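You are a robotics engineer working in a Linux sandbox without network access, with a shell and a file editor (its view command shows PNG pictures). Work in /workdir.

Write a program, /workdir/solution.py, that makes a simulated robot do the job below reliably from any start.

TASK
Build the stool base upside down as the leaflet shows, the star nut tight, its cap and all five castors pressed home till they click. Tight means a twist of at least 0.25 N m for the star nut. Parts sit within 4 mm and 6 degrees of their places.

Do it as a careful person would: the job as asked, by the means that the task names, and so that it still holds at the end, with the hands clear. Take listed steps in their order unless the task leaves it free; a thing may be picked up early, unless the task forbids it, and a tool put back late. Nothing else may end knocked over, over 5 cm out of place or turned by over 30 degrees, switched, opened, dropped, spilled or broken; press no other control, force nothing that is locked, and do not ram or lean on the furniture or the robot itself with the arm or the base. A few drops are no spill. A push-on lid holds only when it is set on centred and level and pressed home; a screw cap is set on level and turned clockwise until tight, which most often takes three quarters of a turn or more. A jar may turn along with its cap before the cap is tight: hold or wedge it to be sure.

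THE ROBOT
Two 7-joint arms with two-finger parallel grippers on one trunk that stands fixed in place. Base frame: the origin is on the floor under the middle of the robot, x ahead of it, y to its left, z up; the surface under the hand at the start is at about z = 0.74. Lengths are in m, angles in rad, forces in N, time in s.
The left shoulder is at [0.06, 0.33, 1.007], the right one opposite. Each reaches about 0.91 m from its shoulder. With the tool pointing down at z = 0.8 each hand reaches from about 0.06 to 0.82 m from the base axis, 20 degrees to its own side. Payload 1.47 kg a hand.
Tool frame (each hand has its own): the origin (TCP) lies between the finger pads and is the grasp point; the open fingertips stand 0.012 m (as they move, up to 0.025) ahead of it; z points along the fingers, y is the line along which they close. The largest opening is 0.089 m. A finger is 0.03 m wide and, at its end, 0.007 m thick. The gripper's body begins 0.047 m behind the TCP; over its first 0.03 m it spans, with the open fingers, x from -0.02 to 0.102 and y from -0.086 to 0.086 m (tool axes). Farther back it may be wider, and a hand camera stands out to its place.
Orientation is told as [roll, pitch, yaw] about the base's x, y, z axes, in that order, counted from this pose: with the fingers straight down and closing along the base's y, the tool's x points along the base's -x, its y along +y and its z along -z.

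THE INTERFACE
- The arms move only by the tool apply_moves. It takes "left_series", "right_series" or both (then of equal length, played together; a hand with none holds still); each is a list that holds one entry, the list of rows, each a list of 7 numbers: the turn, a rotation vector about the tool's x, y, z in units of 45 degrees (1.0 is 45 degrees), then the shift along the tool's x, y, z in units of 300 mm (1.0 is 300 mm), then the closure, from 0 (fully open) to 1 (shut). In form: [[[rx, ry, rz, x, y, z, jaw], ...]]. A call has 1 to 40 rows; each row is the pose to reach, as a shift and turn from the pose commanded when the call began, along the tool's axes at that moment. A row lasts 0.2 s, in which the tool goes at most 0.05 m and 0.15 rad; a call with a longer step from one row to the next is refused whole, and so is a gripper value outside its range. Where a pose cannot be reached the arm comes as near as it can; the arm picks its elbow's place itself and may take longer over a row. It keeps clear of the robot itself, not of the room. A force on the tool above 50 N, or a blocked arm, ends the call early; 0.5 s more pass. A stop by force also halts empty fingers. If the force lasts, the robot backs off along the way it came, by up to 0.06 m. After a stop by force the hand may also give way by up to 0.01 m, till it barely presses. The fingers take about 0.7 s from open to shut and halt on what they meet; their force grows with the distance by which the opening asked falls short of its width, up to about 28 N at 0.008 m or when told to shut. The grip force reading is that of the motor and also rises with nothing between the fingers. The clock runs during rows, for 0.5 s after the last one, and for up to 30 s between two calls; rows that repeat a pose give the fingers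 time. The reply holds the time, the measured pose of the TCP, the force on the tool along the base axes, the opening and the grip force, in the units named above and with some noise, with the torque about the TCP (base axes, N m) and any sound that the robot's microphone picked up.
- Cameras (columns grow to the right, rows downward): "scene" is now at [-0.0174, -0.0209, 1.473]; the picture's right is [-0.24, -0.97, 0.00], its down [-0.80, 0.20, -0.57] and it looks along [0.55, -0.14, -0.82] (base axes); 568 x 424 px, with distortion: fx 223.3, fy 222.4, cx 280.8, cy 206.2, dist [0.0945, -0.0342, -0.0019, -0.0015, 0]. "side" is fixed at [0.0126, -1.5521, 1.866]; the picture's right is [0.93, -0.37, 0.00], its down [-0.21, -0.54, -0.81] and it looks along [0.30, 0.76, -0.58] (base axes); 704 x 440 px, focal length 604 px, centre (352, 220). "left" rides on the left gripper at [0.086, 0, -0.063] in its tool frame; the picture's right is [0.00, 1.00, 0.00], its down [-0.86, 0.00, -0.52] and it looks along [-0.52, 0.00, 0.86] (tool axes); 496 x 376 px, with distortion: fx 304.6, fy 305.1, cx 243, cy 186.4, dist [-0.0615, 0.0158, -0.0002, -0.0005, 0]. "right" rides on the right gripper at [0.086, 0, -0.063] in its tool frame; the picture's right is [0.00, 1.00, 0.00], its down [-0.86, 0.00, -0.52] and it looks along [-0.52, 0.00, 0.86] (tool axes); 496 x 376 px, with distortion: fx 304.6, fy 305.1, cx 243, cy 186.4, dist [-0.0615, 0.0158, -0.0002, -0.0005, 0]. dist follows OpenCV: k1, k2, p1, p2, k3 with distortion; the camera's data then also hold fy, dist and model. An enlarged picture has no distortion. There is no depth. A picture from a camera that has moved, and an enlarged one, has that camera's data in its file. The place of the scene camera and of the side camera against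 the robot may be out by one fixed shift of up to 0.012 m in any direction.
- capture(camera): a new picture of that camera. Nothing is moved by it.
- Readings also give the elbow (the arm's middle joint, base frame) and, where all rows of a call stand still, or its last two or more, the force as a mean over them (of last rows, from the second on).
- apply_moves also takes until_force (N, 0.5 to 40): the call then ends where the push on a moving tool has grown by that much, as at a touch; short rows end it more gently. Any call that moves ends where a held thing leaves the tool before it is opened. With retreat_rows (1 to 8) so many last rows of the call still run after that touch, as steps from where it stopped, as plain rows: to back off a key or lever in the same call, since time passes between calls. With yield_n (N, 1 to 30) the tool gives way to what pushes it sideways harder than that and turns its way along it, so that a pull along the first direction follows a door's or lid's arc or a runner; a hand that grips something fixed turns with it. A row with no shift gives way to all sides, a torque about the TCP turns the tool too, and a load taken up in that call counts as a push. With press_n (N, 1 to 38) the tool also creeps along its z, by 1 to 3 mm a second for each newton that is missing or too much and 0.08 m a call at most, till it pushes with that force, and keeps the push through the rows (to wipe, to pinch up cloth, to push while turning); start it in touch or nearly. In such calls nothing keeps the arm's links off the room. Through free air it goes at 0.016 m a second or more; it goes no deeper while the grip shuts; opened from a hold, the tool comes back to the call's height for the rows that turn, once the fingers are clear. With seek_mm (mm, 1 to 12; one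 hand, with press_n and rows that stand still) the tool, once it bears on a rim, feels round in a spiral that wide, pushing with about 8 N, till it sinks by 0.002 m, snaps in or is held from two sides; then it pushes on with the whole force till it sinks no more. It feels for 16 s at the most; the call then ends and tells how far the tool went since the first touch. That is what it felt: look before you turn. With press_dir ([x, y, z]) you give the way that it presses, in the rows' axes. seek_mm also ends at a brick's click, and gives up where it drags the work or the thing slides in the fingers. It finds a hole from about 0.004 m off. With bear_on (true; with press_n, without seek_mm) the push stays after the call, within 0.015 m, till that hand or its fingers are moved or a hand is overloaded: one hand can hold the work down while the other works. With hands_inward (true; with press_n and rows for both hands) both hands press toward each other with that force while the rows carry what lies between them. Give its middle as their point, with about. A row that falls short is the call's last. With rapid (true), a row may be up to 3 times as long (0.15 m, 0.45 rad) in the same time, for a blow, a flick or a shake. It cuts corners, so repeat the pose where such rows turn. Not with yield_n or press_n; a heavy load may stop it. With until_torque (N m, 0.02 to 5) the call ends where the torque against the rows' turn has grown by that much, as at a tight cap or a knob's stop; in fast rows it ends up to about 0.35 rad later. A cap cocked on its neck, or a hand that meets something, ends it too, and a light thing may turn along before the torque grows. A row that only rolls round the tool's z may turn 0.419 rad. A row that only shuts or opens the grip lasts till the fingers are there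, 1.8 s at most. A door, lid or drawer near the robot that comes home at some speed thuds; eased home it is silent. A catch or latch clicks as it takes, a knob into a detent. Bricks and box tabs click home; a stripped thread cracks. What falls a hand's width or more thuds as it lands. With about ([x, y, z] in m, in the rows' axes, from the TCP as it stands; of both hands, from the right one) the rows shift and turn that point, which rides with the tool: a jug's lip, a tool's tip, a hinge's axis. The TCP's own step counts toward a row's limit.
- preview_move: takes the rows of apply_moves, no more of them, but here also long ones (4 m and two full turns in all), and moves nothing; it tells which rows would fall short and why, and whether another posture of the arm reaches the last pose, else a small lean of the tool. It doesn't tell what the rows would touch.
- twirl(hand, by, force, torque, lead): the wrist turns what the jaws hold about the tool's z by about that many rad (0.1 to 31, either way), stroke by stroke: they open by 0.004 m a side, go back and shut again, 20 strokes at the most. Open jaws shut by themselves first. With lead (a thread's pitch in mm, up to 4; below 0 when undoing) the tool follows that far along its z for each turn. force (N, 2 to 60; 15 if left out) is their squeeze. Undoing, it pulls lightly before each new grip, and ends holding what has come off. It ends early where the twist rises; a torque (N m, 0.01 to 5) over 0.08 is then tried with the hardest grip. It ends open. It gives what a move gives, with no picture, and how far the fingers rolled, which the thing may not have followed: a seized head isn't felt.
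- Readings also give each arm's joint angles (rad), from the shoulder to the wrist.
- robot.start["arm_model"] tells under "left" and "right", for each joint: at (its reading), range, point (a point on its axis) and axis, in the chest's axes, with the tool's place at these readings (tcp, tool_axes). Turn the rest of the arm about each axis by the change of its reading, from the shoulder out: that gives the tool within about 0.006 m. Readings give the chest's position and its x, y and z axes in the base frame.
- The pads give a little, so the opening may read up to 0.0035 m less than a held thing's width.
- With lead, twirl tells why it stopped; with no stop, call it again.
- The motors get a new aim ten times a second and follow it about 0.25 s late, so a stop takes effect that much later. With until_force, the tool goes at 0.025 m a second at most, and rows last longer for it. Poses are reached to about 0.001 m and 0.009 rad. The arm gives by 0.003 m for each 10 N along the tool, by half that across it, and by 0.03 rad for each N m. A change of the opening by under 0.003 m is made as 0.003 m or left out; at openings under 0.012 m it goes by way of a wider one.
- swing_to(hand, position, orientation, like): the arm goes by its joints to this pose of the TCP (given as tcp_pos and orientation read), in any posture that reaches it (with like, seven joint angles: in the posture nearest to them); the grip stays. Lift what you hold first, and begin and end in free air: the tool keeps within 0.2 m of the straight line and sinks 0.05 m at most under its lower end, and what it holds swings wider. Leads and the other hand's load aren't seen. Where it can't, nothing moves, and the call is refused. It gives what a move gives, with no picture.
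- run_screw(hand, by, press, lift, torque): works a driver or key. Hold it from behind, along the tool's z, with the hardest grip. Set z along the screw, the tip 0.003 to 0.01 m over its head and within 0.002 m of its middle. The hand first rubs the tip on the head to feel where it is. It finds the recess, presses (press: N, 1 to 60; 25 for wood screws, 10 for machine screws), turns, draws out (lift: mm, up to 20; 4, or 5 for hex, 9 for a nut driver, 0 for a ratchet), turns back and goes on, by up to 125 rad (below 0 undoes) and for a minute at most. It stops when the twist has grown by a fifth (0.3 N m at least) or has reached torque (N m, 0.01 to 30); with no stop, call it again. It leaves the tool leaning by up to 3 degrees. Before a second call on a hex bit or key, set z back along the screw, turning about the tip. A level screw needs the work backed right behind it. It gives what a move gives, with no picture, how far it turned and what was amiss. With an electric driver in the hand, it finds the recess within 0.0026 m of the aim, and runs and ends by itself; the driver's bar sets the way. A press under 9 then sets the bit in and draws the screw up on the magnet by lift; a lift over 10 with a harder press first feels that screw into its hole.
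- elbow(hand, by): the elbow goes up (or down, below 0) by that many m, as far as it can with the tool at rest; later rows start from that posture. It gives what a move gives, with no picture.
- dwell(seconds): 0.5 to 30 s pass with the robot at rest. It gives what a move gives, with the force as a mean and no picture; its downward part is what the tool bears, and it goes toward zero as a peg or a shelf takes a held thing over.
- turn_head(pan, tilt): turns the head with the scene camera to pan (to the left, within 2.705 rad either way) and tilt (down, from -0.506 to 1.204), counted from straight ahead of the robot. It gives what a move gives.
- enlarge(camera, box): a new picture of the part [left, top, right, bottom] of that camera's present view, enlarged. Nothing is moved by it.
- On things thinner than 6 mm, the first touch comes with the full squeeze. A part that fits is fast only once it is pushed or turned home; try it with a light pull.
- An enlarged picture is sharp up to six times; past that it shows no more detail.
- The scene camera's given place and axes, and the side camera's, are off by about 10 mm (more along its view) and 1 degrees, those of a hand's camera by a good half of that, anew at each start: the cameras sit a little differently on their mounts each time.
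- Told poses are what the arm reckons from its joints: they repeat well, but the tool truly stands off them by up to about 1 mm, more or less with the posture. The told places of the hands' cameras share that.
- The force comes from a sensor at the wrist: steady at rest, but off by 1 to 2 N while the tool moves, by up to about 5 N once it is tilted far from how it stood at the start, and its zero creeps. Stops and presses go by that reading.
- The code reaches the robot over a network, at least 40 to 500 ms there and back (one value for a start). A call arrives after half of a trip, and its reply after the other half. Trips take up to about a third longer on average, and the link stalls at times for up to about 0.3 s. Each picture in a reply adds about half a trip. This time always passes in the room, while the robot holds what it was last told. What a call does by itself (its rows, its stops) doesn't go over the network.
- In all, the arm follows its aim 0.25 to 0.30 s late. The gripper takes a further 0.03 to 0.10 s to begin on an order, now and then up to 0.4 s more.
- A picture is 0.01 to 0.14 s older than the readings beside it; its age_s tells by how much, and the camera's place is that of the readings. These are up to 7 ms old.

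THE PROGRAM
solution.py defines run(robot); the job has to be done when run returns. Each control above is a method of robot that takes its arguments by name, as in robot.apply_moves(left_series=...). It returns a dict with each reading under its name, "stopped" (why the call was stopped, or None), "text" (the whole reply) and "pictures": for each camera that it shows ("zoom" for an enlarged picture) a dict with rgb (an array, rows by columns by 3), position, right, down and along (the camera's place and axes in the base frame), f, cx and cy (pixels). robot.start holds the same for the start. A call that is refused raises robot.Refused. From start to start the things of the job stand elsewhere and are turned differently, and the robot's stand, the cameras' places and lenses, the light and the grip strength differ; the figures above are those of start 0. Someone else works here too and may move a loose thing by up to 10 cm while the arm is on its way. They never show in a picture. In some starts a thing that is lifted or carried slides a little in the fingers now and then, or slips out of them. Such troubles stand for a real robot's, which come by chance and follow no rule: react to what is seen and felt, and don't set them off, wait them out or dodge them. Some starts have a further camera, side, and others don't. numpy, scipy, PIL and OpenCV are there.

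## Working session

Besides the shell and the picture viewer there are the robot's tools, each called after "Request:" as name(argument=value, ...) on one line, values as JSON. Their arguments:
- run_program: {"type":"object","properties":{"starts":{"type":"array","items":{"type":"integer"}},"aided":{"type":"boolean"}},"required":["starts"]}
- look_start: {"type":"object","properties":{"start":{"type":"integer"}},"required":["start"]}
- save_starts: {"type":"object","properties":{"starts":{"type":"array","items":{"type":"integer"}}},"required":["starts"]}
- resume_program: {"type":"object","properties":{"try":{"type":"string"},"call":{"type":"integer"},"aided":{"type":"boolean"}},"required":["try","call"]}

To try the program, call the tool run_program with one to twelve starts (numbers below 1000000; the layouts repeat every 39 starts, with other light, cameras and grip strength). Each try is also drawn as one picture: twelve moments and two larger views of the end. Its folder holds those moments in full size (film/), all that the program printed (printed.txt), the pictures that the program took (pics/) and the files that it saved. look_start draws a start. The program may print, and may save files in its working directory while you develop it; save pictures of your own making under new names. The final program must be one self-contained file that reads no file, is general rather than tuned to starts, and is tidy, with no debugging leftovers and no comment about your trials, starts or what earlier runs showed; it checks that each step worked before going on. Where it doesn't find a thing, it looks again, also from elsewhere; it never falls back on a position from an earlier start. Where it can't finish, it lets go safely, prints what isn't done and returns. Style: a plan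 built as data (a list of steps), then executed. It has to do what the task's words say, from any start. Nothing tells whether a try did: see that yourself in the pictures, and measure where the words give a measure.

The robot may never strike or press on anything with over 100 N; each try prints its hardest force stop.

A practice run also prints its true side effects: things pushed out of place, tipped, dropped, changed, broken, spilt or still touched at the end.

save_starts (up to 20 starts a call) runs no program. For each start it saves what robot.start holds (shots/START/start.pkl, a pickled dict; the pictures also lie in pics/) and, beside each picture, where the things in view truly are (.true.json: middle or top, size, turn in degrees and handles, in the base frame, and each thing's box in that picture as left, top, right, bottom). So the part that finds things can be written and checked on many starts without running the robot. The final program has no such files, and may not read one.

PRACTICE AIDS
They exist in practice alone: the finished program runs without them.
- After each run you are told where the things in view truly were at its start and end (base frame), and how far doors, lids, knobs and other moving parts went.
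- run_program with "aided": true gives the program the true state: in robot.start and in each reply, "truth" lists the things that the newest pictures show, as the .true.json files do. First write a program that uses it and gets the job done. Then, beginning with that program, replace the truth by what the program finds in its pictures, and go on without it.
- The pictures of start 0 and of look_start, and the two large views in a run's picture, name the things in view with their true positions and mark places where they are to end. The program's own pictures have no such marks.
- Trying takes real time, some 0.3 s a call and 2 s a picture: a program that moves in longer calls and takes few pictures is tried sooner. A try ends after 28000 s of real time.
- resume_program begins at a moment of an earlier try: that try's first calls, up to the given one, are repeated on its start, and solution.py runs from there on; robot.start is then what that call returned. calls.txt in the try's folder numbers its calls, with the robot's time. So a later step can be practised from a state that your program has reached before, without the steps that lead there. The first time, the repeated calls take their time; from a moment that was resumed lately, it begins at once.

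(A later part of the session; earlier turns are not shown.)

```bash
cd /workdir/dev; cat src/80_steps.py src/45_hands.py
```

```text
# ---------------------------------------------------------------------------------------------- steps

# How many mm over its place a part may be: to have gone in, as the hand feels it; to be home, as a picture shows it.
GONE_IN = {"leg": 2, "plate": 2, "washer": 17, "nut": 15, "cap": 4.5, "castor": 15}
HOME = {"leg": 3.3, "plate": 3.3, "washer": 8, "nut": 6, "cap": 5, "castor": 5}
# Where on its top a part is pressed down, in mm.
CROWN = {"leg": [-45, 0, 35.2], "castor": [6, 0, 25], "plate": [0, 0, 13], "washer": [0, 0, 2], "cap": [0, 0, 12]}
AWKWARD = 6.0               # a part that costs more than this to fit is first laid where it is easier to take
PUSHES = (18, 28, 38)       # N, tried in turn till a part clicks
NUT_PITCH = 1.5             # mm
NUT_TWIST = 0.45            # N m; the job asks for 0.25 at least


class Job(Handler):
    """The steps of the work."""

    def __init__(self, robot):
        super().__init__(robot)
        self.under_way = None       # the part that is being fitted, and its place

    def unstack(self):
        """Sets aside a part that has come to rest on another."""
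        rider = self.bench.riders()[0]
        self.make_sure(rider)
        if rider in self.bench.riders():
            self.shift_away(rider)

    def make_room(self):
        """One move toward a clear site with the hub in its middle."""
        bench, hub = self.bench, self.bench.hub
        self.make_sure(hub)
        if self.site is None:
            self.site = choose_site(bench, self.arms)
        arrived = apart(self.site, hub.pose) < 0.008 and tilt_of(hub.pose) < 2 * DEG
        hindrances = [thing for thing in in_the_way(bench, self.site) if thing.name != "leg"]
        hindrances += [] if arrived else in_the_way(bench, self.site, hub_only=True)
        if hindrances:
            self.shift_away(hindrances[0])
        elif arrived:
            hub.place = np.eye(4)
        else:
            goals = [self.site @ turn(Z, 72 * DEG * k) for k in range(5)]
            plan = plan_transfer(self.arms, hub, goals, self.terrain(hub), False)
            if plan is None:
                return self.shift_away(hub)
            self.pick(plan)
            self.set_down(plan.arm, goals[plan.goal])
            self.make_sure(hub, plan.arm)

    def blockers(self, name, places, *but):
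        """For each of some places, the loose things that lie where a part of this kind would be, or under it."""
        loose = [thing for thing in self.bench.things if thing.free and thing not in but]
        grounds = [footprint([thing.body], 0.006) for thing in loose]
        spots = [cells(carry(self.bench.hub.pose @ place, skin_of(KINDS[name].shape))) for place in places]
        return [[thing for thing, ground in zip(loose, grounds) if ground[spot].any()] for spot in spots]

    def plan_fitting(self, thing, pose=None):
        """The best transfer of a part to a place in the assembly, and that place; with a pose, as if it lay so."""
        part = thing if pose is None else replace(thing, pose=pose)
        if part.name == "castor" and not part.lies_well:    # only on its side does it show just where its stem is
            return None
        places = places_for(part.name, self.bench)
        if part.name in ("leg", "castor"):
            places = [place for place, others in zip(places, self.blockers(part.name, places, thing)) if not others]
        goals = [self.bench.hub.pose @ place for place in places]
        plan = plan_transfer(self.arms, part, goals, self.terrain(thing), True)
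        debug("plan", thing.name, part.middle, plan and plan.cost)
        return (plan, places[plan.goal]) if plan else None

    def effort(self, thing, pose):
        """What it would cost to fit a part if it lay in this pose."""
        choice = self.plan_fitting(thing, pose)
        return choice[0].cost if choice else np.inf

    def choose_part(self, name):
        """The next part of a kind, seen from close by; its transfer and place, if it can be fitted as it lies."""
        bench = self.bench
        parts = [thing for thing in bench.all(name) if thing.free]
        parts.sort(key=lambda thing: apart(thing.pose, bench.hub.pose))
        if not parts:
            raise Trouble(f"no {name} was found")
        choices = []
        for part in parts:
            choices += filter(None, [self.plan_fitting(part)])
            if choices and choices[-1][0].cost < (4.5 if name == "castor" else 3):
                break
        plan, place = min(choices, key=lambda choice: choice[0].cost, default=(None, None))
        part = plan.thing if plan else parts[0]
        if part.sure:
            return part, plan, place
        self.make_sure(part, plan and plan.arm)
        return self.choose_part(name)

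    def clear_way(self, part):
        """One move toward fitting a part: a slot is cleared, or the part is laid where a fit grip can be had."""
        blockers = self.blockers("leg", places_for("leg", self.bench))
        if blockers and all(blockers):
            self.shift_away(min(blockers, key=len)[0])
        else:
            self.shift_away(part, lambda pose: np.isfinite(self.effort(part, pose)))

    def line_up(self, arm, place):
        """Corrects the load over its place in the assembly, till it is 2 mm from entering; returns that place."""
        thing, hub = arm.load, self.bench.hub
        mouth, entry = MOUTH[thing.name], ENTRY[thing.name]
        radius = 0.09 if thing.name in ("plate", "castor") else 0.05
        for height in (0.008, 0.002, 0.002, 0.002):
            view = arm.look(carry(hub.pose @ place, mouth) + [0, 0, entry], radius)
            self.see_load(arm, view)
            if thing.name == "castor":
                place = self.see_socket(place, view, side_on=True)
            else:
                self.see_core(view)
            if thing.name != "leg":
                place = spun_like(place, inv(hub.pose) @ thing.pose, mouth)
            goal = lifted(hub.pose @ place, entry + height)
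            miss, askew = carry(thing.pose, mouth) - carry(goal, mouth), length(difference(goal, thing.pose)[3:])
            debug("line up", (miss * 1000).round(2), (difference(goal, thing.pose)[3:] / DEG).round(2))
            if length(miss[:2]) < 0.5 * MM and abs(miss[2]) < 1 * MM and askew < 1 * DEG:
                break
            stopped = arm.move(goal @ inv(arm.hold), 0.005, 2, until_force=7)["stopped"]
            if stopped and thing.pose[2, 3] - goal[2, 3] > 6 * MM:
                raise Trouble(f"the {thing.name} met something over its place")
        return place

    def miss_of(self, thing, place):
        """How far the mouth of a part is from where it is to be."""
        return carry(thing.pose, MOUTH[thing.name]) - carry(self.bench.hub.pose @ place, MOUTH[thing.name])

    def height_over(self, thing, place):
        return self.miss_of(thing, place)[2]

    def lower(self, arm, place):
        """Lets the load down toward its place till it bears on something; tells whether it has gone in."""
        thing = arm.load
        overhang = -carry(inv(arm.hold), hand_points(30)[0])[:, 2].min()
        beyond = -max(overhang, 0) - 1.5 * MM if thing.name == "washer" else 2 * MM
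        arm.move(lifted(arm.pose, -self.height_over(thing, place) - beyond), 0.002, until_force=4)
        miss = self.miss_of(thing, place)
        debug("short", miss * 1000)
        return miss[2] < GONE_IN[thing.name] * MM and length(miss[:2]) < (9 if thing.name == "castor" else 4.5) * MM

    def insert(self, arm, place):
        """Lets the load into its place, feeling for the way in where it bears on a rim; returns that place."""
        thing = arm.load
        self.travel(arm, lifted(self.bench.hub.pose @ place @ inv(arm.hold), ENTRY[thing.name] + 0.02))
        for _ in range(3):
            place = self.line_up(arm, place)
            arm.sounds = ""
            if self.lower(arm, place):
                return place
            arm.seek()
            if arm.clicked or self.lower(arm, place):
                return place
            arm.glide(lifted(arm.pose, ENTRY[thing.name] + 0.015 - self.height_over(thing, place)), 0.005)
        raise Trouble(f"the {thing.name} did not go in")

    def fit_part(self, name):
        """Brings one part into the assembly, clears its way, or presses down one that is in but not home."""
        for thing in self.bench.fitted(name):
            if not thing.home:
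                return self.press_down(thing)
        thing, plan, place = self.choose_part(name)
        if plan is None:
            return self.clear_way(thing)
        if plan.cost > AWKWARD and self.set_aside(thing, lambda pose: self.effort(thing, pose) < plan.cost - 2):
            return
        arm = plan.arm
        if name == "castor":
            for view in self.close_views(arm, carry(self.bench.hub.pose @ place, STEM_ROOT), 0.03, 1):
                place = self.see_socket(place, view, side_on=False)
        self.pick(plan)
        self.under_way = thing, place
        place = self.insert(arm, place)
        if name in PUSH_FITS:
            for force in PUSHES:
                if not arm.clicked and self.height_over(thing, place) > -3 * MM:
                    arm.press(force, 5)
                    debug("short", self.height_over(thing, place))
            arm.press(2, 5)
        thing.clicked = arm.clicked
        self.release(arm)
        self.confirm(thing, place, [arm.look(thing.middle, thing.kind.shape.radius + 0.02)])
        self.under_way = None

    def confirm(self, thing, place, views):
        """Checks in pictures that a part is in its place, and whether it is home there."""
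        if not self.see_seat(thing, place, views):
            raise Trouble(f"the {thing.name} is not seen in its place")
        height = self.height_over(thing, place)
        fast = thing.clicked if thing.name in PUSH_FITS else thing.name != "nut"
        thing.home = fast and height < HOME[thing.name] * MM
        if thing.home:
            thing.place = place if thing.name == "leg" else spun_like(place, thing.place, MOUTH[thing.name])
            thing.pose = self.bench.hub.pose @ thing.place
        if thing.home and thing.name == "leg":
            self.see_leg(thing, views)
        debug_state(self, thing.name + "_done")

    def press_down(self, thing):
        """Presses on a fitted part from above with the fingertips; plate and washer are pressed beside the stud."""
        yaws = np.arange(0, 360, 30 if thing.kind.period == 0 else 180) * DEG + heading(thing.pose[:3, 0])
        gap = 0.016 if thing.name in ("plate", "washer") else 0.0
        arm = self.finger_on(thing, carry(thing.pose, np.multiply(CROWN[thing.name], MM)), yaws, gap)
        if arm is None:
            raise Trouble(f"no hand gets over the {thing.name}")
        if thing.name in PUSH_FITS:
            for force in PUSHES:
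                if not arm.clicked:
                    arm.press(force, 6)
            arm.press(2, 5)
        else:
            arm.move(lifted(arm.pose, -0.02), 0.001, until_force=10)
        arm.glide(lifted(arm.pose, 0.04), 0.01)
        place = home_place(thing)
        self.under_way, thing.place, thing.clicked = (thing, place), None, True
        self.confirm(thing, place, self.two_views(thing, arm))
        self.under_way = None
        if not thing.home:
            if thing.name == "leg":
                thing.place, thing.sure = None, False
            raise Trouble(f"the {thing.name} does not go home")

    def tighten(self):
        """One hand holds a leg while the other screws the nut down till it is tight."""
        bench = self.bench
        nut = bench.fitted("nut")[0]
        place = home_place(nut)
        turner, yaw, leg, grasp = plan_tightening(bench, self.arms)
        holder = self.other(turner)
        for arm in self.arms:
            arm.open_wide()

        def over_nut(height, yaw):
            level = nut.pose[2, 3] + finger_reach(0.042) + 2.5 * MM + height
            return tool_at([*bench.hub.pose[:2, 3], level], yaw)

        def see_nut():
            view = turner.look(nut.middle, 0.06)
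            self.see_core(view)
            if not self.see_seat(nut, place, [view]):
                raise Trouble("the nut is not seen on the stud")
            return self.height_over(nut, place)

        self.travel(turner, over_nut(0.03, yaw))
        around = self.terrain(extra=[(TURNING_HAND, bench.hub.pose)])
        holder.travel(lifted(leg.pose @ grasp.tool, FEELING_HEIGHT), around)
        self.see_leg(leg, [holder.look(leg.middle, 0.1)])
        self.close_on(holder, leg, grasp)
        height, tight = see_nut(), False
        for _ in range(5):
            turner.jaw = 1 - 0.056 / WIDEST
            yaw = heading(turner.pose[:3, 0])
            turner.glide(over_nut(0.02, yaw), 0.02, 3)
            if turner.move(over_nut(0, yaw), 0.004, until_force=6)["stopped"]:
                raise Trouble("the fingers met something on their way down to the nut")
            angle = min(31.0, 2 * np.pi * (max(height, 0) / MM / NUT_PITCH + 1))
            reply = turner.call("twirl", hand=turner.name, by=float(angle), force=15, torque=NUT_TWIST, lead=NUT_PITCH)
            turner.jaw = 1 - turner.gap / WIDEST
            turner.move(lifted(turner.pose, 0.03), 0.01)
            turner.unwind()
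            height = see_nut()
            if "torque asked" in (reply["stopped"] or ""):
                tight = height < HOME["nut"] * MM
                break
        self.release(holder)
        holder.travel(holder.rest, around)
        if not tight:
            raise Trouble("the nut did not come down tight")
        nut.place, nut.home = home_place(nut), True
        bench.move_assembly(bench.hub.pose)
        debug_state(self, "tight")

    def recover(self):
        """Frees the hands and finds everything anew, also a part that may have come to rest in its place."""
        self.free_hands()
        if not self.calibrated:
            return
        bench, views = self.bench, self.photograph_bench()
        if bench.fitted("hub"):
            self.find_base(views)
        if self.under_way:
            (thing, place), self.under_way = self.under_way, None
            thing.pose, thing.place = bench.hub.pose @ place, None
            self.see_seat(thing, place, self.two_views(thing))
        self.site = bench.hub.pose if bench.fitted("leg") else None
        self.take_stock(views, bench.assembly() if bench.fitted("leg") else [])


# ---------------------------------------------------------------------------------------------- hands

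WIDEST = 0.0889             # the fingers' widest opening
CRUISE = 0.105              # a hand crosses the bench at least this high over it
LOW_CRUISE = (0.06, 0.08)   # or this high with a load, if the way is plainly free: what slips then falls less far
WIDEST_BOW = 0.09           # a swing that bows out further from the straight line is made in parts
FEELING_HEIGHT = 0.06       # under this height over its goal, a hand goes down by feel


@lru_cache(maxsize=None)
def hand_points(gap_mm):
    """Points on the fingers at this opening, and on the rest of the hand, in the tool's frame."""
    solids = finger_solids(gap_mm * MM)
    fingers = Shape(solids[:2] + solids[3:5]).skin(3.5 * MM)
    return fingers, np.vstack([Shape([solids[2], solids[5]]).skin(8 * MM), Shape(HAND_SOLIDS).skin(14 * MM)])


@lru_cache(maxsize=None)
def skin_of(shape):
    return shape.skin(5 * MM)


def tool_at(position, yaw, lean=0.0):
    """A tool pose with the camera on the side of yaw; lean tips the fingers from straight down toward that side."""
    return shift(*position) @ turn(Z, yaw + np.pi) @ FINGERS_DOWN @ turn(Y, lean)


def camera_on(point, distance, yaw, lean):
    """The tool pose that aims its camera at a point."""
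    tool = tool_at([0, 0, 0], yaw, lean)
    camera = tool @ CAMERA_MOUNT
    return shift(*np.asarray(point) - distance * camera[:3, 2] - camera[:3, 3]) @ tool


def shunning(tools, failures, radius):
    """The cost of trying tool poses much like some that have failed; after three failures they are given up."""
    counts = np.zeros(len(tools))
    for failure in failures:
        alike = np.abs((tools[:, :3, 1:3] * failure[:3, 1:3]).sum(1)).min(1) > 0.85
        counts += alike & (length(tools[:, :3, 3] - failure[:3, 3]) < radius)
    return np.where(counts < 3, 3 * counts, np.inf)


class Terrain:
    """Heights over the bench, as they are and spread sideways, for telling what a hand would meet."""
    SPREADS = (0, 2, 4, 6, 10, 24, 64)

    def __init__(self, bench, *but, extra=()):
        self.bad_grips, self.level = bench.bad_grips, bench.level
        heights = relief([*bench.bodies(*but), *extra], bench.level)
        for leaflet in bench.all("leaflet"):
            heights[GRID[..., 0] > carry(leaflet.pose, LEAFLET.corners)[:, 0].max()] = 2.0
        self.maps = {spread: grown(heights, spread * MM / CELL) if spread < 20 else
                     cv2.dilate(heights, np.ones((spread + 1,) * 2, np.uint8)) for spread in self.SPREADS}

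    def headroom(self, poses, points, spreads):
        """For each spread and pose, how high the lowest of the points is over the terrain."""
        poses = np.asarray(poses, np.float32)
        moved = points.astype(np.float32) @ poses[:, :3, :3].transpose(0, 2, 1) + poses[:, None, :3, 3]
        index = cells(moved)
        return np.array([(moved[..., 2] - self.maps[spread][index]).min(1) for spread in spreads])

    def crowding(self, poses, gaps):
        """A cost for the hand in each pose, with its fingers at all these openings; infinite where it collides."""
        fingers, rest = (np.vstack(points) for points in zip(*(hand_points(round(gap / MM)) for gap in gaps)))
        tight = self.headroom(poses, fingers, (2, 4, 6, 10)) < 0.7 * MM
        near = self.headroom(poses, rest, (4, 10, 24))
        cost = np.array([2.0, 0.6, 0.25]) @ tight[1:] + 0.8 * (near[1] < 8 * MM) + 0.2 * (near[2] < 12 * MM)
        return np.where(tight[0] | (near[0] < 4 * MM), np.inf, cost)

    def arm_clear(self, chain, joints):
        """Whether forearm and wrist stay off the terrain and off the other shoulder in each posture."""
        links = chain.links(joints)
        return (links[..., 2] - 0.06 > self.maps[64][cells(links)]).all(1) & (chain.off_other_shoulder(joints) > 0.22)


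class Arm:
    """One arm with its gripper and camera."""

    def __init__(self, robot, name, readings):
        self.robot, self.name, self.readings = robot, name, readings
        self.side = 1 if name == "left" else -1
        self.chain, self.lens = Chain(robot.start, name), Lens()
        self.pose = self.told_pose()
        self.note_mount(robot.start["pictures"][name])
        self.jaw = 0.0
        self.sounds = ""
        self.load, self.hold = None, None       # the thing in the fingers, and its pose in the tool's frame
        self.source = None                      # where the load was taken from
        self.bad_goals = []                     # tool poses to which the arm found no way
        self.rest = tool_at([0.28, 0.56 * self.side, 1.06], 0.3 * self.side, 20 * DEG)

    def read(self, key):
        return np.array(self.readings[f"{self.name}_{key}"])

    @property
    def gap(self):
        return float(self.read("finger_gap"))

    def inward(self, pose):
        """The level direction from a pose toward the shoulder."""
        return unit((self.chain.points[0] - pose[:3, 3]) * [1, 1, 0])

    def told_pose(self):
        pose = shift(*self.read("tcp_pos"))
        pose[:3, :3] = Rotation.from_euler("xyz", self.read("orientation")).as_matrix()
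        return pose @ FINGERS_DOWN

    def note_mount(self, picture):
        self.lens.offsets.append(difference(self.told_pose() @ CAMERA_MOUNT, camera_pose(picture)))

    def ask(self, control, **arguments):
        try:
            reply = getattr(self.robot, control)(**arguments)
        except self.robot.Refused as refusal:
            raise Refusal(f"the robot refused {control}: {refusal}") from refusal
        self.sounds += str(reply.get("heard") or "")
        return reply

    def now_at(self, pose):
        self.pose = pose
        if self.load:
            self.load.pose = pose @ self.hold

    def call(self, control, goal=None, **arguments):
        """Runs a control that moves.  The pose asked for is kept as the tool's pose if the tool got there."""
        gap, reply = self.gap, self.ask(control, **arguments)
        self.readings.update(reply)
        told = self.told_pose()
        miss = np.ones(6) if goal is None or reply["stopped"] else difference(goal, told)
        self.now_at(goal if length(miss[:3]) < 1.3 * MM and length(miss[3:]) < 0.015 else told)
        debug_call(self, control, arguments, reply)
        if self.load and self.jaw == 1 and (self.gap < 0.75 * gap or "left the tool" in str(reply["stopped"])):
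            name, self.load = self.load.name, None
            raise Trouble(f"the {name} slipped out of the fingers")
        return reply

    def move(self, goal, stride=0.04, settle=1, **options):
        """A straight move, at so many metres a row."""
        step = difference(self.pose, goal)
        count = int(np.clip(np.ceil(max(length(step[:3]) / stride, length(step[3:]) / 0.12)), 1, 40 - settle))
        scale = np.concatenate([step[3:] / (45 * DEG), step[:3] / 0.3])
        rows = [[*(scale * min(k / count, 1)).tolist(), self.jaw] for k in range(1, count + settle + 1)]
        return self.call("apply_moves", goal, **{f"{self.name}_series": [rows]}, **options)

    def glide(self, goal, stride=0.04, settle=1):
        """A straight move through free air."""
        for _ in range(2):
            stopped = self.move(goal, stride, settle)["stopped"]
            if stopped:
                break
            if apart(self.pose, goal) < 4 * MM:
                return
        raise Trouble(f"the {self.name} hand did not get where it was sent ({stopped or 'out of reach'})")

    def set_gap(self, gap):
        self.jaw = float(np.clip(1 - gap / WIDEST, 0, 1))
        return self.move(self.pose)

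    def open_wide(self):
        if self.gap < WIDEST - 4 * MM:
            self.set_gap(WIDEST)

    def press(self, force, rows, inward=0.25):
        """Pushes down with this force; the arm gives about its shoulder, so the push is aimed a little inward."""
        way = unit(inward * self.inward(self.pose) - Z)
        self.move(self.pose, settle=rows, press_n=force, press_dir=(way @ self.pose[:3, :3]).tolist())

    def seek(self):
        """Feels round for a way down."""
        self.move(self.pose, settle=4, press_n=12, press_dir=(-self.pose[2, :3]).tolist(), seek_mm=4)

    @property
    def clicked(self):
        return "click" in self.sounds or "snap" in self.sounds

    def look(self, point=None, radius=0.0):
        """A picture, enlarged about a point so that it still shows a radius round it."""
        start = self.robot.start["pictures"][self.name]
        size = np.array(start["rgb"].shape[1::-1], float)
        corner, extent = np.zeros(2), size
        if point is not None:
            local = carry(inv(self.pose @ self.lens.mount @ self.lens.error), point)
            depth = max(local[2], 0.03)
            extent = size * np.clip(2 * start["f"] * radius / depth / size[1], 0.25, 1)
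            corner = np.clip([start["cx"], start["cy"]] + start["f"] * local[:2] / depth - extent / 2, 0, size - extent)
        reply = self.ask("enlarge", camera=self.name, box=np.concatenate([corner, corner + extent]).round().tolist())
        self.note_mount(reply["pictures"]["zoom"])
        view = View(reply["pictures"]["zoom"], self.lens, self.gap)
        debug_look(self, view, reply)
        self.now_at(view.tool)
        return view

    def bulk(self):
        """Points on the hand and its load, in the tool's frame."""
        points = list(hand_points(round(self.gap / MM / 4) * 4))
        return np.vstack(points + ([carry(self.hold, skin_of(self.load.kind.shape))] if self.load else []))

    def reach(self, goals, terrain, rise=0.0):
        """The posture and the strain for each goal, which the hand is to leave again by this rise."""
        goals = np.asarray(goals)
        joints, strain = self.chain.solve(goals)
        strain[~terrain.arm_clear(self.chain, joints)] = np.inf
        if rise:
            exits = goals.copy()
            exits[:, :3, 3] += rise * way_out(goals)
            above, arrived = self.chain.descend(exits, joints, 10, 0.08)
            strain = np.where(arrived, np.maximum(strain, self.chain.strain(above)), np.inf)
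        return joints, strain + shunning(goals, self.bad_goals, 0.08)

    def swing(self, goal, joints, splits=4):
        """Goes to a goal by the joints; in halves where the robot refuses, or might cut across a wide bow."""
        postures = np.linspace(self.read("joint angles"), joints, 9)
        poses = self.chain.forward(postures)[0]
        bow = length(poses[:, :3, 3] - np.linspace(*poses[[0, -1], :3, 3], 9)).max()
        if bow < WIDEST_BOW or not splits:
            angles = Rotation.from_matrix((goal @ FINGERS_DOWN)[:3, :3]).as_euler("xyz")
            try:
                debug_swing(self, postures, poses, bow, None)
                reply = self.call("swing_to", hand=self.name, position=goal[:3, 3].tolist(),
                                  orientation=angles.tolist(), like=joints.tolist())
                debug_swing(self, postures, poses, bow, reply)
            except Refusal:
                debug("refused", splits, bow, postures[0], joints)
                if not splits:
                    raise
            else:
                if reply["stopped"] or apart(self.pose, goal) > 6 * MM:
                    raise Trouble(f"the {self.name} arm did not swing through ({reply['stopped']})")
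                return
        self.swing(poses[4], postures[4], splits - 1)
        self.swing(goal, joints, splits - 1)

    def unwind(self):
        """Rolls the wrist away from the end of its range."""
        angle = self.read("joint angles")[6]
        excess = angle - np.clip(angle, self.chain.low[6] + 0.6, self.chain.high[6] - 0.6)
        if excess:
            self.move(self.pose @ turn(Z, -excess * self.chain.axes[6] @ self.chain.tool[:3, 2]))

    def risen(self, pose, posture, height):
        """The pose and posture over a pose that put hand and load this high, drawn in if the arm is stretched."""
        rise = max(0.0, height - carry(pose, self.bulk())[:, 2].min())
        poses = np.array([shift(*rise * (Z + share * self.inward(pose))) @ pose for share in (0, 0.4, 0.8)])
        postures, arrived = self.chain.descend(poses, np.tile(posture, (3, 1)), 10, 0.0)
        return (poses[arrived.argmax()], postures[arrived.argmax()]) if arrived.any() else None

    def way_to(self, goal, posture, terrain, detour, height, clearance):
        """Stops (pose, posture) on a way that crosses at this height; none if it does not keep off the terrain.

        Where no clearance is given, the way may be as narrow as its ends are.
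        """
        stops = [self.risen(self.pose, self.read("joint angles"), terrain.level + height),
                 *((pose, self.chain.solve([pose])[0][0]) for pose in detour),
                 self.risen(goal, posture, terrain.level + height)]
        if not all(stops):
            return []
        way = np.vstack([np.linspace(a, b, 30) for (_, a), (_, b) in zip(stops[:-1], stops[1:])])
        room = terrain.headroom(self.chain.forward(way)[0], self.bulk(), (24,))[0]
        needed = clearance or min(0.012, room[0] - 0.002, room[-1] - 0.002)
        return stops if room.min() > needed and terrain.arm_clear(self.chain, way[2:-2]).all() else []

    def travel(self, goal, terrain):
        """Up, across by the joints and down to a goal."""
        postures, strain = self.chain.solve([goal])
        if np.isinf(strain[0]):
            lower = self.chain.solve([backed(goal, -FEELING_HEIGHT)])[0]
            postures, arrived = self.chain.descend(goal[None], lower, 12, 0.05)
            if not arrived[0]:
                raise Trouble(f"the {self.name} hand cannot reach its goal")
        detours = [[]] + [[tool_at([0.42, y * self.side, 1.08], yaw)] for y in (0.3, 0.1) for yaw in (0.0, 1.6, -1.6)]
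        ways = [([], height, 0.018) for height in LOW_CRUISE if self.load]
        ways += [([], CRUISE + extra, 0.028) for extra in (0.0, 0.02, 0.04)]
        ways += [(detour, CRUISE + extra, None) for detour in detours for extra in (0.0, 0.04, 0.09)]
        for way in ways:
            stops = self.way_to(goal, postures[0], terrain, *way)
            if not stops:
                continue
            debug("carry" if self.load else "way", way[1], len(way[0]), way[2])
            if apart(stops[0][0], self.pose) > 2 * MM:
                self.glide(stops[0][0], 0.03, 0)
            try:
                for stop in stops[1:]:
                    self.swing(*stop)
            except Refusal:
                continue
            if apart(goal, self.pose) > 3 * MM:
                self.glide(goal, 0.03)
            return
        raise Trouble(f"no free way for the {self.name} hand")
```

```bash
cd /workdir/dev; cat src/60_seeing.py; cat src/15_debug.py | head -95
```

```text
# --------------------------------------------------------------------------------------------- seeing

SURVEY = {"left": [(0.42, 0.12), (0.70, 0.12), (0.70, 0.40), (0.42, 0.40)],
          "right": [(0.42, -0.48), (0.70, -0.48), (0.70, -0.18), (0.42, -0.18)]}
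SURVEY_VARIANTS = [(0, 0, 0), (0.03, -0.04, 8 * DEG), (-0.05, 0.04, -8 * DEG)]
STRAIGHT_DOWN = 31 * DEG        # the lean at which a hand's camera looks straight down
IN_FINGERS = np.array([1.2 * MM, 1.2 * MM, 1.2 * MM, 1 * DEG, 4 * DEG, 3 * DEG])
SHIFTED = np.array([5 * MM, 5 * MM, 0.3 * MM, 0.05 * DEG, 0.05 * DEG, 3 * DEG])
SIDEWAYS = np.array([0.003 * MM, 3 * MM, 2 * MM, 0.02 * DEG, 0.02 * DEG, 0.02 * DEG])


class Lookout:
    """The two arms, and what their cameras have shown of the bench."""

    def __init__(self, robot):
        self.readings = dict(robot.start)
        self.arms = [Arm(robot, name, self.readings) for name in HANDS]
        self.bench = Bench(0.74)
        self.calibrated = False
        self.surveys = 0
        self.mirages = []       # things that a closer look did not find; the next survey passes them over

    def terrain(self, *but, extra=()):
        return Terrain(self.bench, *but, *[arm.load for arm in self.arms], extra=extra)

    def other(self, arm):
        return self.arms[arm is self.arms[0]]

    def nearest_arm(self, thing):
        return min(self.arms, key=lambda arm: length(arm.chain.points[0] - thing.middle))

    def park(self, arm):
        if apart(arm.pose, arm.rest) > 0.02:
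            arm.travel(arm.rest, self.terrain())

    def travel(self, arm, goal):
        self.park(self.other(arm))
        load = arm.load
        try:
            arm.travel(goal, self.terrain())
        except Trouble:
            if arm.load is load:
                arm.bad_goals.append(goal)
            raise

    def viewpoints(self, arm, point, distance, *but):
        """Tool poses from which the camera sees a point freely, the directions of sight, and their costs."""
        terrain = self.terrain(*but)
        poses = np.array([camera_on(point, distance, yaw * DEG, lean * DEG)
                          for yaw in range(0, 360, 30) for lean in (45, 31, 15, 0, -15)])
        sights = (poses @ CAMERA_MOUNT)[:, :3, 2]
        joints, costs = arm.reach(poses, terrain, 0.03)
        costs += self.terrain().crowding(shift(z=-0.015) @ poses, [WIDEST]) + 0.8 * length(sights[:, :2])
        rays = point - sights[:, None] * np.linspace(0.015, distance, 30)[:, None]
        costs += 2.0 * (rays[..., 2] < terrain.maps[6][cells(rays)]).any(1)
        return poses, sights, costs + 0.12 * length(joints - arm.read("joint angles"))

    def close_views(self, arm, point, radius, count, *but):
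        """Close pictures of a point and a radius round it, from different sides; none if it is out of reach."""
        arm.open_wide()
        poses, sights, costs = self.viewpoints(arm, point, 0.17 + 0.5 * radius, *but)
        if np.isinf(costs.min()):
            poses, sights, costs = self.viewpoints(arm, point, 0.30, *but)
        views = []
        while len(views) < count and np.isfinite(costs.min()):
            best = costs.argmin()
            self.travel(arm, poses[best])
            views.append(arm.look(point, radius + 0.02))
            costs = costs + 6 * np.clip(0.65 - length(sights - sights[best]), 0, 1)
        return views

    def two_views(self, thing, arm=None):
        return self.close_views(arm or self.nearest_arm(thing), thing.middle, thing.kind.shape.radius, 2, thing)

    def photograph_bench(self):
        """Pictures of the whole bench, each time from other places."""
        views = []
        ahead, aside, lean = SURVEY_VARIANTS[self.surveys % len(SURVEY_VARIANTS)]
        self.surveys += 1
        for arm in self.arms:
            self.park(self.other(arm))
            arm.open_wide()
            for x, y in SURVEY[arm.name]:
                self.travel(arm, camera_on([x + ahead, y + aside, self.bench.level], 0.42, 0.0, STRAIGHT_DOWN + lean))
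                views.append(arm.look())
            if arm.lens.bench_hue is None:
                arm.lens.bench_hue = learn_bench_hue(views[-4:], self.bench.level)
        return views

    def calibrate_camera(self, arm, survey):
        """Sees the hub from all sides, and works out from that how the camera sits on the hand."""
        hub = self.bench.hub
        poses, _, costs = self.viewpoints(arm, hub.middle, 0.21, hub)
        offsets = (poses @ CAMERA_MOUNT)[:, :3, :3].reshape(len(poses), -1)
        views = [view for view in survey if view.lens is arm.lens and view.shows(view.project(hub.middle), 40)]
        novelty = np.full(len(poses), 2.5)
        for _ in range(5):
            best = np.argmin(np.where(costs < 3.5, costs, np.inf) * 0.3 - novelty)
            unlike = length(offsets - offsets[best]) + length(poses[:, :3, 2] - poses[best, :3, 2])
            novelty = np.minimum(novelty, unlike)
            self.travel(arm, poses[best])
            views.append(arm.look(hub.middle, 0.095))
        guesses = [lifted(hub.pose, z * MM) @ turn(Z, yaw * DEG) for z in (-14, -7, 0, 7, 14) for yaw in (-3, 0, 3)]
        fits = [(view, *locate(alone(HUB), guesses, [view], 0.04, LEVEL, keep=2)) for view in views]
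        for view, pose, agreement in fits:
            debug_fit("cal", [view], [(HUB, pose)])
        good = [(view, pose) for view, pose, agreement in fits if agreement > 0.45]
        if len(good) < 4:
            raise Trouble("the hub was not seen well enough to calibrate on")
        error, pose, misses = calibrate(*zip(*good), self.bench.level)
        debug("calibration", arm.name, (difference(np.eye(4), error) * 1000).round(1), pose[:3, 3], misses.round(1), np.round([f[2] for f in fits], 2))
        if np.sort(misses)[-2] > 4.0:
            raise Trouble("the views of the hub disagree")
        arm.lens.error, hub.pose = error, pose
        return pose[2, 3]

    def get_bearings(self):
        """Surveys the bench and calibrates both cameras."""
        bench = self.bench
        views = self.photograph_bench()
        bench.things = []
        bench.find_top(views, 25)
        for name in ("leaflet", "hub"):
            bench.find(KINDS[name], views, calibrated=False)
        bench.level = np.mean([self.calibrate_camera(arm, views) for arm in self.arms[::-1]])
        bench.hub.pose[2, 3], bench.hub.sure = bench.level, True
        bench.find_top(views, 8)
        self.calibrated = True
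        self.take_stock(views, [bench.hub])

    def take_stock(self, views, known):
        """Finds all but the known things, and looks closer at what matches poorly."""
        bench = self.bench
        bench.things, mirages, self.mirages = known, self.mirages, []
        for _ in range(3):
            for kind in KINDS.values():
                bench.find(kind, views, mirages)
            doubtful = [thing for thing in bench.things if thing.free and not thing.sure and thing.score < 0.75]
            unreal = [thing for thing in doubtful if not self.examine(thing)]
            if not unreal:
                return
            mirages += unreal
            bench.things = [thing for thing in bench.things if thing not in unreal]

    def find_base(self, views):
        """Finds the hub with all that is fitted to it, which may have been moved."""
        bench, hub = self.bench, self.bench.hub
        members = [(thing.kind.shape, thing.place) for thing in bench.assembly()]

        def search(step, yaws):
            guesses = [shift(*step) @ hub.pose @ turn(Z, yaw * DEG) for yaw in yaws]
            return locate(members, guesses, facing(views, hub.middle + step), 0.11, RESTING)

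        pose, agreement = fit(members, hub.pose, facing(views, hub.middle), RESTING)
        moved, better = search(np.zeros(3), range(-60, 61, 2))
        if max(agreement, better) < 0.3:
            steps = [0.18 * (x * X + y * Y) for x, y in itertools.product((-1, 0, 1), repeat=2)]
            moved, better = max((search(step, range(0, 360, 3)) for step in steps), key=lambda item: item[1])
        debug("resurvey", (difference(hub.pose, pose) * 1000).round(1), agreement, (difference(hub.pose, moved) * 1000).round(1), better)
        if max(agreement, better) < 0.3:
            raise Trouble("the base was not found again")
        pose = moved if better > agreement + 0.03 else pose
        if length(difference(hub.pose, pose) * [1, 1, 0, 0, 0, 0.12]) > 2.5 * MM:
            bench.move_assembly(pose)

    def examine(self, thing, arm=None):
        """Looks closely at a loose thing and finds how it lies; tells whether it is there."""
        kind, others = thing.kind, self.bench.bodies(thing)
        views = self.two_views(thing, arm)
        if not views:
            return False
        spot = thing.middle[:2]
        yaws = heading(thing.pose[:3, 0]) + WIDER_LEG_YAWS if kind.name == "leg" else None
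        guesses = self.bench.guesses(kind, *spot, thing, yaws=yaws)
        pose, agreement = locate(alone(kind.shape), guesses, views, 0.015, RESTING, others)
        if agreement < 0.55:        # it may have rolled or tipped over
            further, better = locate(alone(kind.shape), guesses, views, 0.04, RESTING, others)
            debug("   further", carry(further, kind.middle), round(tilt_of(further) / DEG), better, agreement)
            if better > max(agreement + 0.03, 0.5):
                pose, agreement, spot = further, better, carry(further, kind.middle)[:2]
        debug("examine", kind.name, carry(pose, kind.middle), round(tilt_of(pose) / DEG), agreement)
        propped = (footprint([(kind.shape, pose)], 0.015) & footprint(others)).any()
        if propped or kind.name != "leg" or agreement < 0.52:
            pose, agreement = self.see_lean(thing, spot, views, pose, agreement)
        debug_fit("exam", views, [(kind.shape, pose)], others)
        if agreement > 0.45:
            thing.pose, thing.sure = pose, True
        return agreement > 0.45

    def see_lean(self, thing, spot, views, pose, agreement):
        """A fit of a thing near a spot that leans, if that is clearly better than the given one of it at rest."""
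        kind, members, others = thing.kind, alone(thing.kind.shape), self.bench.bodies(thing)
        fits = [fit(members, start, views, LOOSE, others) for start in (pose, thing.pose)]
        if agreement < 0.62:
            guesses = [kind.resting(way, *spot, level) for way in kind.any_way(pose)
                       for level in self.bench.supports(kind, *spot, thing)]
            fits += [locate(members, guesses, order, 0.022, LOOSE, others, 8) for order in (views, views[::-1])]
        free, better = best_of(fits, members, views, others)
        rise = np.abs(carry(free, kind.shape.corners) - carry(pose, kind.shape.corners))[:, 2].max()
        debug("   leaning", carry(free, kind.middle), round(tilt_of(free) / DEG), better, rise)
        return (free, better) if better > agreement + 0.05 and rise > 2.5 * MM else (pose, agreement)

    def make_sure(self, thing, arm=None):
        if not thing.sure and not self.examine(thing, arm):
            self.mirages.append(thing)
            raise Trouble(f"the {thing.name} is not where it was seen")

    def see_core(self, view):
        """Corrects the pose of the base by its hub, plate and washer; the plate hides how the hub is turned."""
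        bench = self.bench
        core = [thing for thing in bench.assembly() if thing.name in ("hub", "plate", "washer")]
        members, others = [(thing.kind.shape, thing.place) for thing in core], bench.bodies(*core)
        if len(visible_edges(view, [thing.body for thing in core], others)[0]) < 16:       # the load hides them
            return
        freedom = SHIFTED * [1, 1, 1, 1, 1, 0.002 if bench.fitted("plate") else 1]
        pose, agreement = fit(members, bench.hub.pose, [view], freedom, others)
        debug("core", (difference(bench.hub.pose, pose) * 1000).round(2), agreement)
        debug_fit("base", [view], [(s, pose @ p) for s, p in members], others)
        if agreement < 0.4:
            raise Trouble("the base is not where it was seen")
        bench.move_assembly(pose)

    def see_leg(self, leg, views, side_on=False):
        """Corrects the place of a fitted leg, which has some play in its slot; side on, a picture shows no depth."""
        members, others = alone(LEG), self.bench.bodies(leg)
        axes = turn(Z, heading(carry(leg.pose, SOCKET) - views[0].pose[:3, 3]))[:3, :3]
        fits = [fit(members, leg.pose, views, SIDEWAYS if side_on else SHIFTED, others, axes=axes)]
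        if not side_on:
            guesses = [leg.pose @ turn(Z, yaw * DEG) for yaw in range(-6, 7)]
            fits.append(locate(members, guesses, views, 0.016, SHIFTED, others, 3))
        pose, agreement = best_of(fits, members, views, others)
        debug("leg", (difference(leg.pose, pose) * 1000).round(2), np.array([f[1] for f in fits]))
        debug_fit("leg", views, [(LEG, pose)], others)
        if agreement < 0.35:
            raise Trouble("a leg is not where it was fitted")
        leg.pose, leg.place = pose, inv(self.bench.hub.pose) @ pose

    def see_socket(self, place, view, side_on):
        """The place of a castor, as corrected by a picture of its socket."""
        root = carry(self.bench.hub.pose @ place, STEM_ROOT)
        leg = min(self.bench.all("leg"), key=lambda leg: length(carry(leg.pose, SOCKET) - root))
        self.see_leg(leg, [view], side_on)
        return shift(*carry(leg.place, SOCKET) - carry(place, STEM_ROOT)) @ place

    def see_seat(self, thing, place, views):
        """Looks for a part on its way into a place; if it is there, it counts as fitted as it stands."""
        kind, bench = thing.kind, self.bench
        mouth = shift(*MOUTH[kind.name])
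        members, others = [(kind.shape, inv(mouth))], bench.bodies(thing)
        seat = bench.hub.pose @ place @ mouth
        guesses = [lifted(seat, height) @ turn(Z, yaw) for height in np.arange(0, ENTRY[kind.name], 2.5 * MM)
                   for yaw in ((-2 * DEG, 0, 2 * DEG) if kind.name == "leg" else kind.yaws(UPRIGHT, 9))]
        play = (2.5 if kind.name == "castor" else 1.0 if kind.name == "leg" or len(views) > 1 else 0.2) * MM
        turns = np.multiply([1, 4, 15] if kind.name == "leg" else [0.1, 0.1, 15], DEG)
        freedom = np.array([play, play, 8 * MM, *turns])
        axes, stray = seat[:3, :3], 0.013 if kind.name in PUSH_FITS else 1.3 * MM + play     # a push may shift the base
        starts = [seat, *slide(members, guesses, views[0], stray, others)[:4]] if views else [seat]
        pose, agreement = best_of([fit(members, start, views, freedom, others, axes=axes) for start in starts],
                                  members, views, others)
        off = pose[:3, 3] - seat[:3, 3]
        debug("seat", kind.name, (off * 1000).round(2), tilt_of(pose) / DEG, agreement)
        debug_fit("seat", views, [(kind.shape, pose @ inv(mouth))], others)
        entered = -3 * MM - play < off[2] < ENTRY[kind.name] - 1 * MM
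        if agreement < 0.42 or length(off[:2]) > stray + 3 * MM or not entered:
            return False
        thing.pose = pose @ inv(mouth)
        thing.place = inv(bench.hub.pose) @ thing.pose
        return True

    def see_load(self, arm, view):
        """Corrects the pose of the load in the fingers, where the picture shows it clearly otherwise."""
        thing, others = arm.load, self.bench.bodies(arm.load)
        members, axes = alone(thing.kind.shape), view.tool[:3, :3]
        size = min(1.0, thing.kind.shape.radius / 0.05) ** 2        # a small thing shows little of its tilt
        freedom = IN_FINGERS * [1, 1, 1, size, size, size]
        kept = fit(members, thing.pose, [view], freedom / 1000, others, (0.7,))[1]
        fits = [(thing.pose, kept + 0.02), fit(members, thing.pose, [view], freedom, others, axes=axes)]
        if max(agreement for _, agreement in fits) < 0.62:
            rolls = (-24, -17, -10, 10, 17, 24) if thing.name == "leg" else ()
            slips = [Y * angle for angle in range(-42, 43, 6)] + [X * angle for angle in rolls]
            turned = [turned_at(thing.pose, turn(axes @ slip, DEG), carry(view.tool, 0.01 * Z)) for slip in slips]
            guesses = [shift(*depth * MM * view.pose[:3, 2]) @ pose for depth in range(-9, 34, 3) for pose in turned]
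            for slid in slide(members, guesses, view, 0.016, others, level=False)[:10]:
                pose, agreement = fit(members, slid, [view], freedom, others, axes=axes)
                fits.append((pose, agreement - 0.08))
        pose, agreement = max(fits, key=lambda item: item[1])
        debug("load", (difference(view.tool, pose @ inv(arm.hold)) * 1000).round(2), agreement, kept)
        debug_fit("load", [view], [(thing.kind.shape, pose)], others)
        if agreement < 0.38:
            raise Trouble(f"the {thing.name} is not in the fingers as it was taken")
        thing.pose, arm.hold = pose, inv(view.tool) @ pose


import pickle, os, time
DBG = {"n": 0, "log": None, "t0": time.time(), "save": False}


def debug(*words):
    with np.printoptions(precision=4, suppress=True, linewidth=200):
        text = " ".join(f"{w:.4g}" if isinstance(w, (float, np.floating)) else str(w) for w in words)
    if DBG["log"]:
        DBG["log"].write(text + "\n"); DBG["log"].flush()
    elif not DBG.get("quiet"):
        print(text)


def debug_call(arm, control, arguments, reply):
    DBG["n"] += 1
    h = arm.name
    extra = [l for l in reply["text"].split("\n") if not l.startswith(("t:", "stopped", "left_", "right_", "chest", "head", "left joints", "right joints"))]
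    opts = {k: v for k, v in arguments.items() if not k.endswith("series") and k not in ("position", "orientation", "like", "hand")}
    debug(f"    #{DBG['n']} t={reply['t']} {h[0]} {control[:5]}", opts or "", reply[h + "_tcp_pos"], "F", reply[h + "_wrist_force"], "M", reply[h + "_wrist_torque"],
          "gap", reply[h + "_finger_gap"], reply[h + "_grip_force"], reply["stopped"] or "", extra or "")


def debug_swing(arm, postures, poses, bow, reply):
    if reply is None:
        DBG["swing_t"] = arm.readings["t"]
        return
    p = poses[:, :3, 3]
    debug("SWING", int(bool(arm.load)), reply["t"] - DBG["swing_t"], bow, min(p[0, 2], p[-1, 2]) - p[:, 2].min(), length(np.diff(p, axis=0)).sum(), *np.abs(postures[-1] - postures[0]), np.abs(arm.read("joint angles") - postures[-1]).max())


def debug_look(arm, view, reply):
    DBG["n"] += 1
    view.number = DBG["n"]
    debug(f"    #{DBG['n']} look {arm.name[0]}", (difference(arm.pose, view.tool) * 1000).round(1))
    DBG["truth"] = reply.get("truth")
    if reply.get("heard"): debug("heard", reply["heard"])
    if DBG["save"]:
        p = dict(reply["pictures"]["zoom"]); p["rgb"] = cv2.imencode(".png", p["rgb"])[1]
        pickle.dump(dict(picture=p, hand=arm.name, gap=arm.gap, error=arm.lens.error, offset=np.mean(arm.lens.offsets, 0), hue=arm.lens.bench_hue, truth=reply.get("truth")), open(f"v{DBG['n']:04d}.pkl", "wb"))


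def debug_fit(tag, views, bodies, others=()):
    if DBG["save"]:
        names = {k.shape: n for n, k in KINDS.items()}
        for view in views:
            pickle.dump(dict(view=view.number, bodies=[(names[s], p) for s, p in bodies], others=[(names[s], p) for s, p in others]), open(f"f{view.number:04d}_{tag}.pkl", "wb"))


def debug_state(job, tag):
    if not DBG["save"] or not job.calibrated:
        return
    b = job.bench
    st = dict(n=DBG["n"], level=b.level, top=np.packbits(b.top), site=job.site, surveys=job.surveys,
              things=[dict(t.__dict__, kind=t.kind.name) for t in b.things],
              arms=[dict(error=a.lens.error, offset=np.mean(a.lens.offsets, 0), hue=a.lens.bench_hue, pose=a.pose, jaw=a.jaw, hold=a.hold, load=b.things.index(a.load) if a.load else None) for a in job.arms],
              start={k: v for k, v in job.arms[0].robot.start.items() if k in ("arm_model", "chest position", "chest axes")},
              readings={k: v for k, v in job.arms[0].readings.items() if k not in ("pictures", "truth", "arm_model")},
              optics={h: dict(job.arms[0].robot.start["pictures"][h], rgb=job.arms[0].robot.start["pictures"][h]["rgb"].shape) for h in HANDS})
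    pickle.dump(st, open(f"s{DBG['n']:04d}_{tag}.pkl", "wb"))
    debug("STATE", DBG["n"], tag, "real", round(time.time() - DBG["t0"]))


def debug_restore(robot, blob):
    import base64, zlib
    st = pickle.loads(zlib.decompress(base64.b64decode(blob))) if isinstance(blob, str) else blob
    class Again:
        Refused = getattr(robot, "Refused", Exception)
        start = {**st["readings"], **st["start"], "pictures": {h: dict(p, rgb=np.zeros(p["rgb"], np.uint8)) for h, p in st["optics"].items()}}
        def __getattr__(self, name):
            return getattr(robot, name)
    job = Job(Again())
    b = job.bench
    b.level, job.site = st["level"], st["site"]
    b.top = np.unpackbits(st["top"])[:b.top.size].reshape(b.top.shape) > 0
    b.things = [Thing(None, None) for t in st["things"]]
    for t, z in zip(b.things, st["things"]):
        t.__dict__.update(z, kind=KINDS[z["kind"]])
    job.calibrated, job.surveys = True, st.get("surveys", 1)
    for a, z in zip(job.arms, st["arms"]):
        a.lens.error, a.lens.bench_hue, a.pose, a.jaw, a.hold = z["error"], z["hue"], z["pose"], z["jaw"], z["hold"]
        a.lens.offsets = [z.get("offset", np.zeros(6))] * 20
        a.load = None if z["load"] is None else b.things[z["load"]]
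    DBG["n"] = st["n"]
    return job


def debug_start(robot):
    DBG.update(log=open("log.txt", "w"), save=True)
    return debug_restore(robot, STATE) if "STATE" in globals() else Job(robot)
```

```bash
cd /workdir; sed -n 225,330p runs/032_start354/calls.txt | awk '{printf "%s:%s:%s  ", $1,$2,substr($4,1,5)} END{print ""}'; ls -d runs/*_start{3,42,81,120,237,276,315} 2>/dev/null; cat dev/t_side.py | head -40; cat dev/sh.py
```

```text
225:490.2:enlar  226:491.9:swing  227:493.4:swing  228:493.6:enlar  229:495.8:swing  230:496.0:enlar  231:498.0:swing  232:498.2:enlar  233:500.3:swing  234:500.5:enlar  235:522.8:swing  236:524.5:swing  237:524.7:enlar  238:528.5:swing  239:528.7:enlar  240:555.8:swing  241:556.9:apply  242:557.1:enlar  243:558.8:apply  244:562.0:apply  245:563.5:apply  246:564.9:apply  247:567.0:apply  248:568.0:apply  249:570.7:swing  250:573.3:swing  251:576.1:swing  252:576.3:enlar  253:579.1:swing  254:579.3:enlar  255:581.4:swing  256:581.6:enlar  257:584.7:swing  258:584.9:enlar  259:586.6:swing  260:588.3:apply  261:589.7:swing  262:589.9:enlar  263:592.9:swing  264:593.1:enlar  265:595.9:swing  266:596.1:enlar  267:599.0:swing  268:599.2:enlar  269:623.0:swing  270:625.9:swing  271:628.7:swing  272:628.9:enlar  273:632.1:swing  274:632.3:enlar  275:657.2:apply  276:660.0:swing  277:661.9:swing  278:664.7:swing  279:666.8:swing  280:667.0:enlar  281:669.7:swing  282:669.9:enlar  283:672.9:swing  284:673.1:enlar  285:676.3:swing  286:676.5:enlar  287:678.4:swing  288:679.9:swing  289:680.1:enlar  290:683.0:swing  291:683.2:enlar  292:686.4:swing  293:686.6:enlar  294:689.1:swing  295:689.3:enlar  296:713.5:swing  297:716.4:swing  298:718.4:swing  299:718.6:enlar  300:721.8:swing  301:722.9:apply  302:723.1:enlar  303:746.1:apply  304:748.4:swing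  305:750.5:swing  306:753.0:swing  307:753.1:enlar  308:756.0:swing  309:756.3:enlar  310:758.9:swing  311:759.0:enlar  312:762.0:swing  313:762.2:enlar  314:763.8:swing  315:765.5:swing  316:765.9:enlar  317:768.8:swing  318:769.0:enlar  319:770.9:swing  320:771.1:enlar  321:773.2:swing  322:773.4:enlar  323:792.8:swing  324:794.5:swing  325:794.7:enlar  326:799.2:swing  327:799.4:enlar  328:812.5:swing  329:813.9:apply  330:814.1:enlar  
runs/015_start42
runs/016_start81
runs/020_start120
runs/023_start237
runs/026_start276
runs/030_start315
from dv import *
np.set_printoptions(precision=3,suppress=True,linewidth=200)
def load(run,tag):
    return debug_restore(None,pickle.load(open(sorted(glob.glob(f'/workdir/runs/{run}/s*{tag}*.pkl'))[-1],'rb')))
def tell(plan,goal):
    if not plan: print('   none');return
    pk=plan.thing.pose@plan.grasp.tool; pl=goal@plan.grasp.tool
    print('  ',plan.arm.name,'cost',round(plan.cost,2),'pick lean',round(lean_of(pk)/DEG),'slope',round(pk[2,1],2),'place lean',round(lean_of(pl)/DEG),'slope',round(pl[2,1],2),'tilt',round(tilt_of(goal)/DEG),'at',goal[:3,3],'tcp in thing',plan.grasp.tool[:3,3]*1000,'w',round(plan.grasp.width*1000,1))
def aside(job,t):
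    t0=time.time()
    for goals,costs in spare_places(job.bench,job.arms,t,job.site):
        plan=plan_transfer(job.arms,t,goals,job.terrain(t),False,costs);print(' aside',len(goals),round(time.time()-t0,1),'s');tell(plan,plan and goals[plan.goal])
        if plan: return plan,goals
if __name__=='__main__':
  for run in ('015_start44','015_start42','015_start45'):
    job=load(run,'end');b=job.bench
    for t in b.things:
        if t.name=='leg' and t.free:
            print(run,t.middle,round(tilt_of(t.pose)/DEG));t0=time.time();r=job.plan_fitting(t);print(round(time.time()-t0,1),'s');aside(job,t)
import sys
from dv import *
run=sys.argv[1]
if not os.path.isdir(run): run=sorted(glob.glob(f'/workdir/runs/*{run}'))[-1]
ns=[int(a) for a in sys.argv[2:] if a.isdigit()]
o=dict(a.split('=') for a in sys.argv[2:] if '=' in a)
show(run,ns,cols=int(o.get('c',3)),w=int(o.get('w',496)),s=int(o.get('s',1)),raw='raw' in o,gamma=float(o.get('g',0.7)))
```

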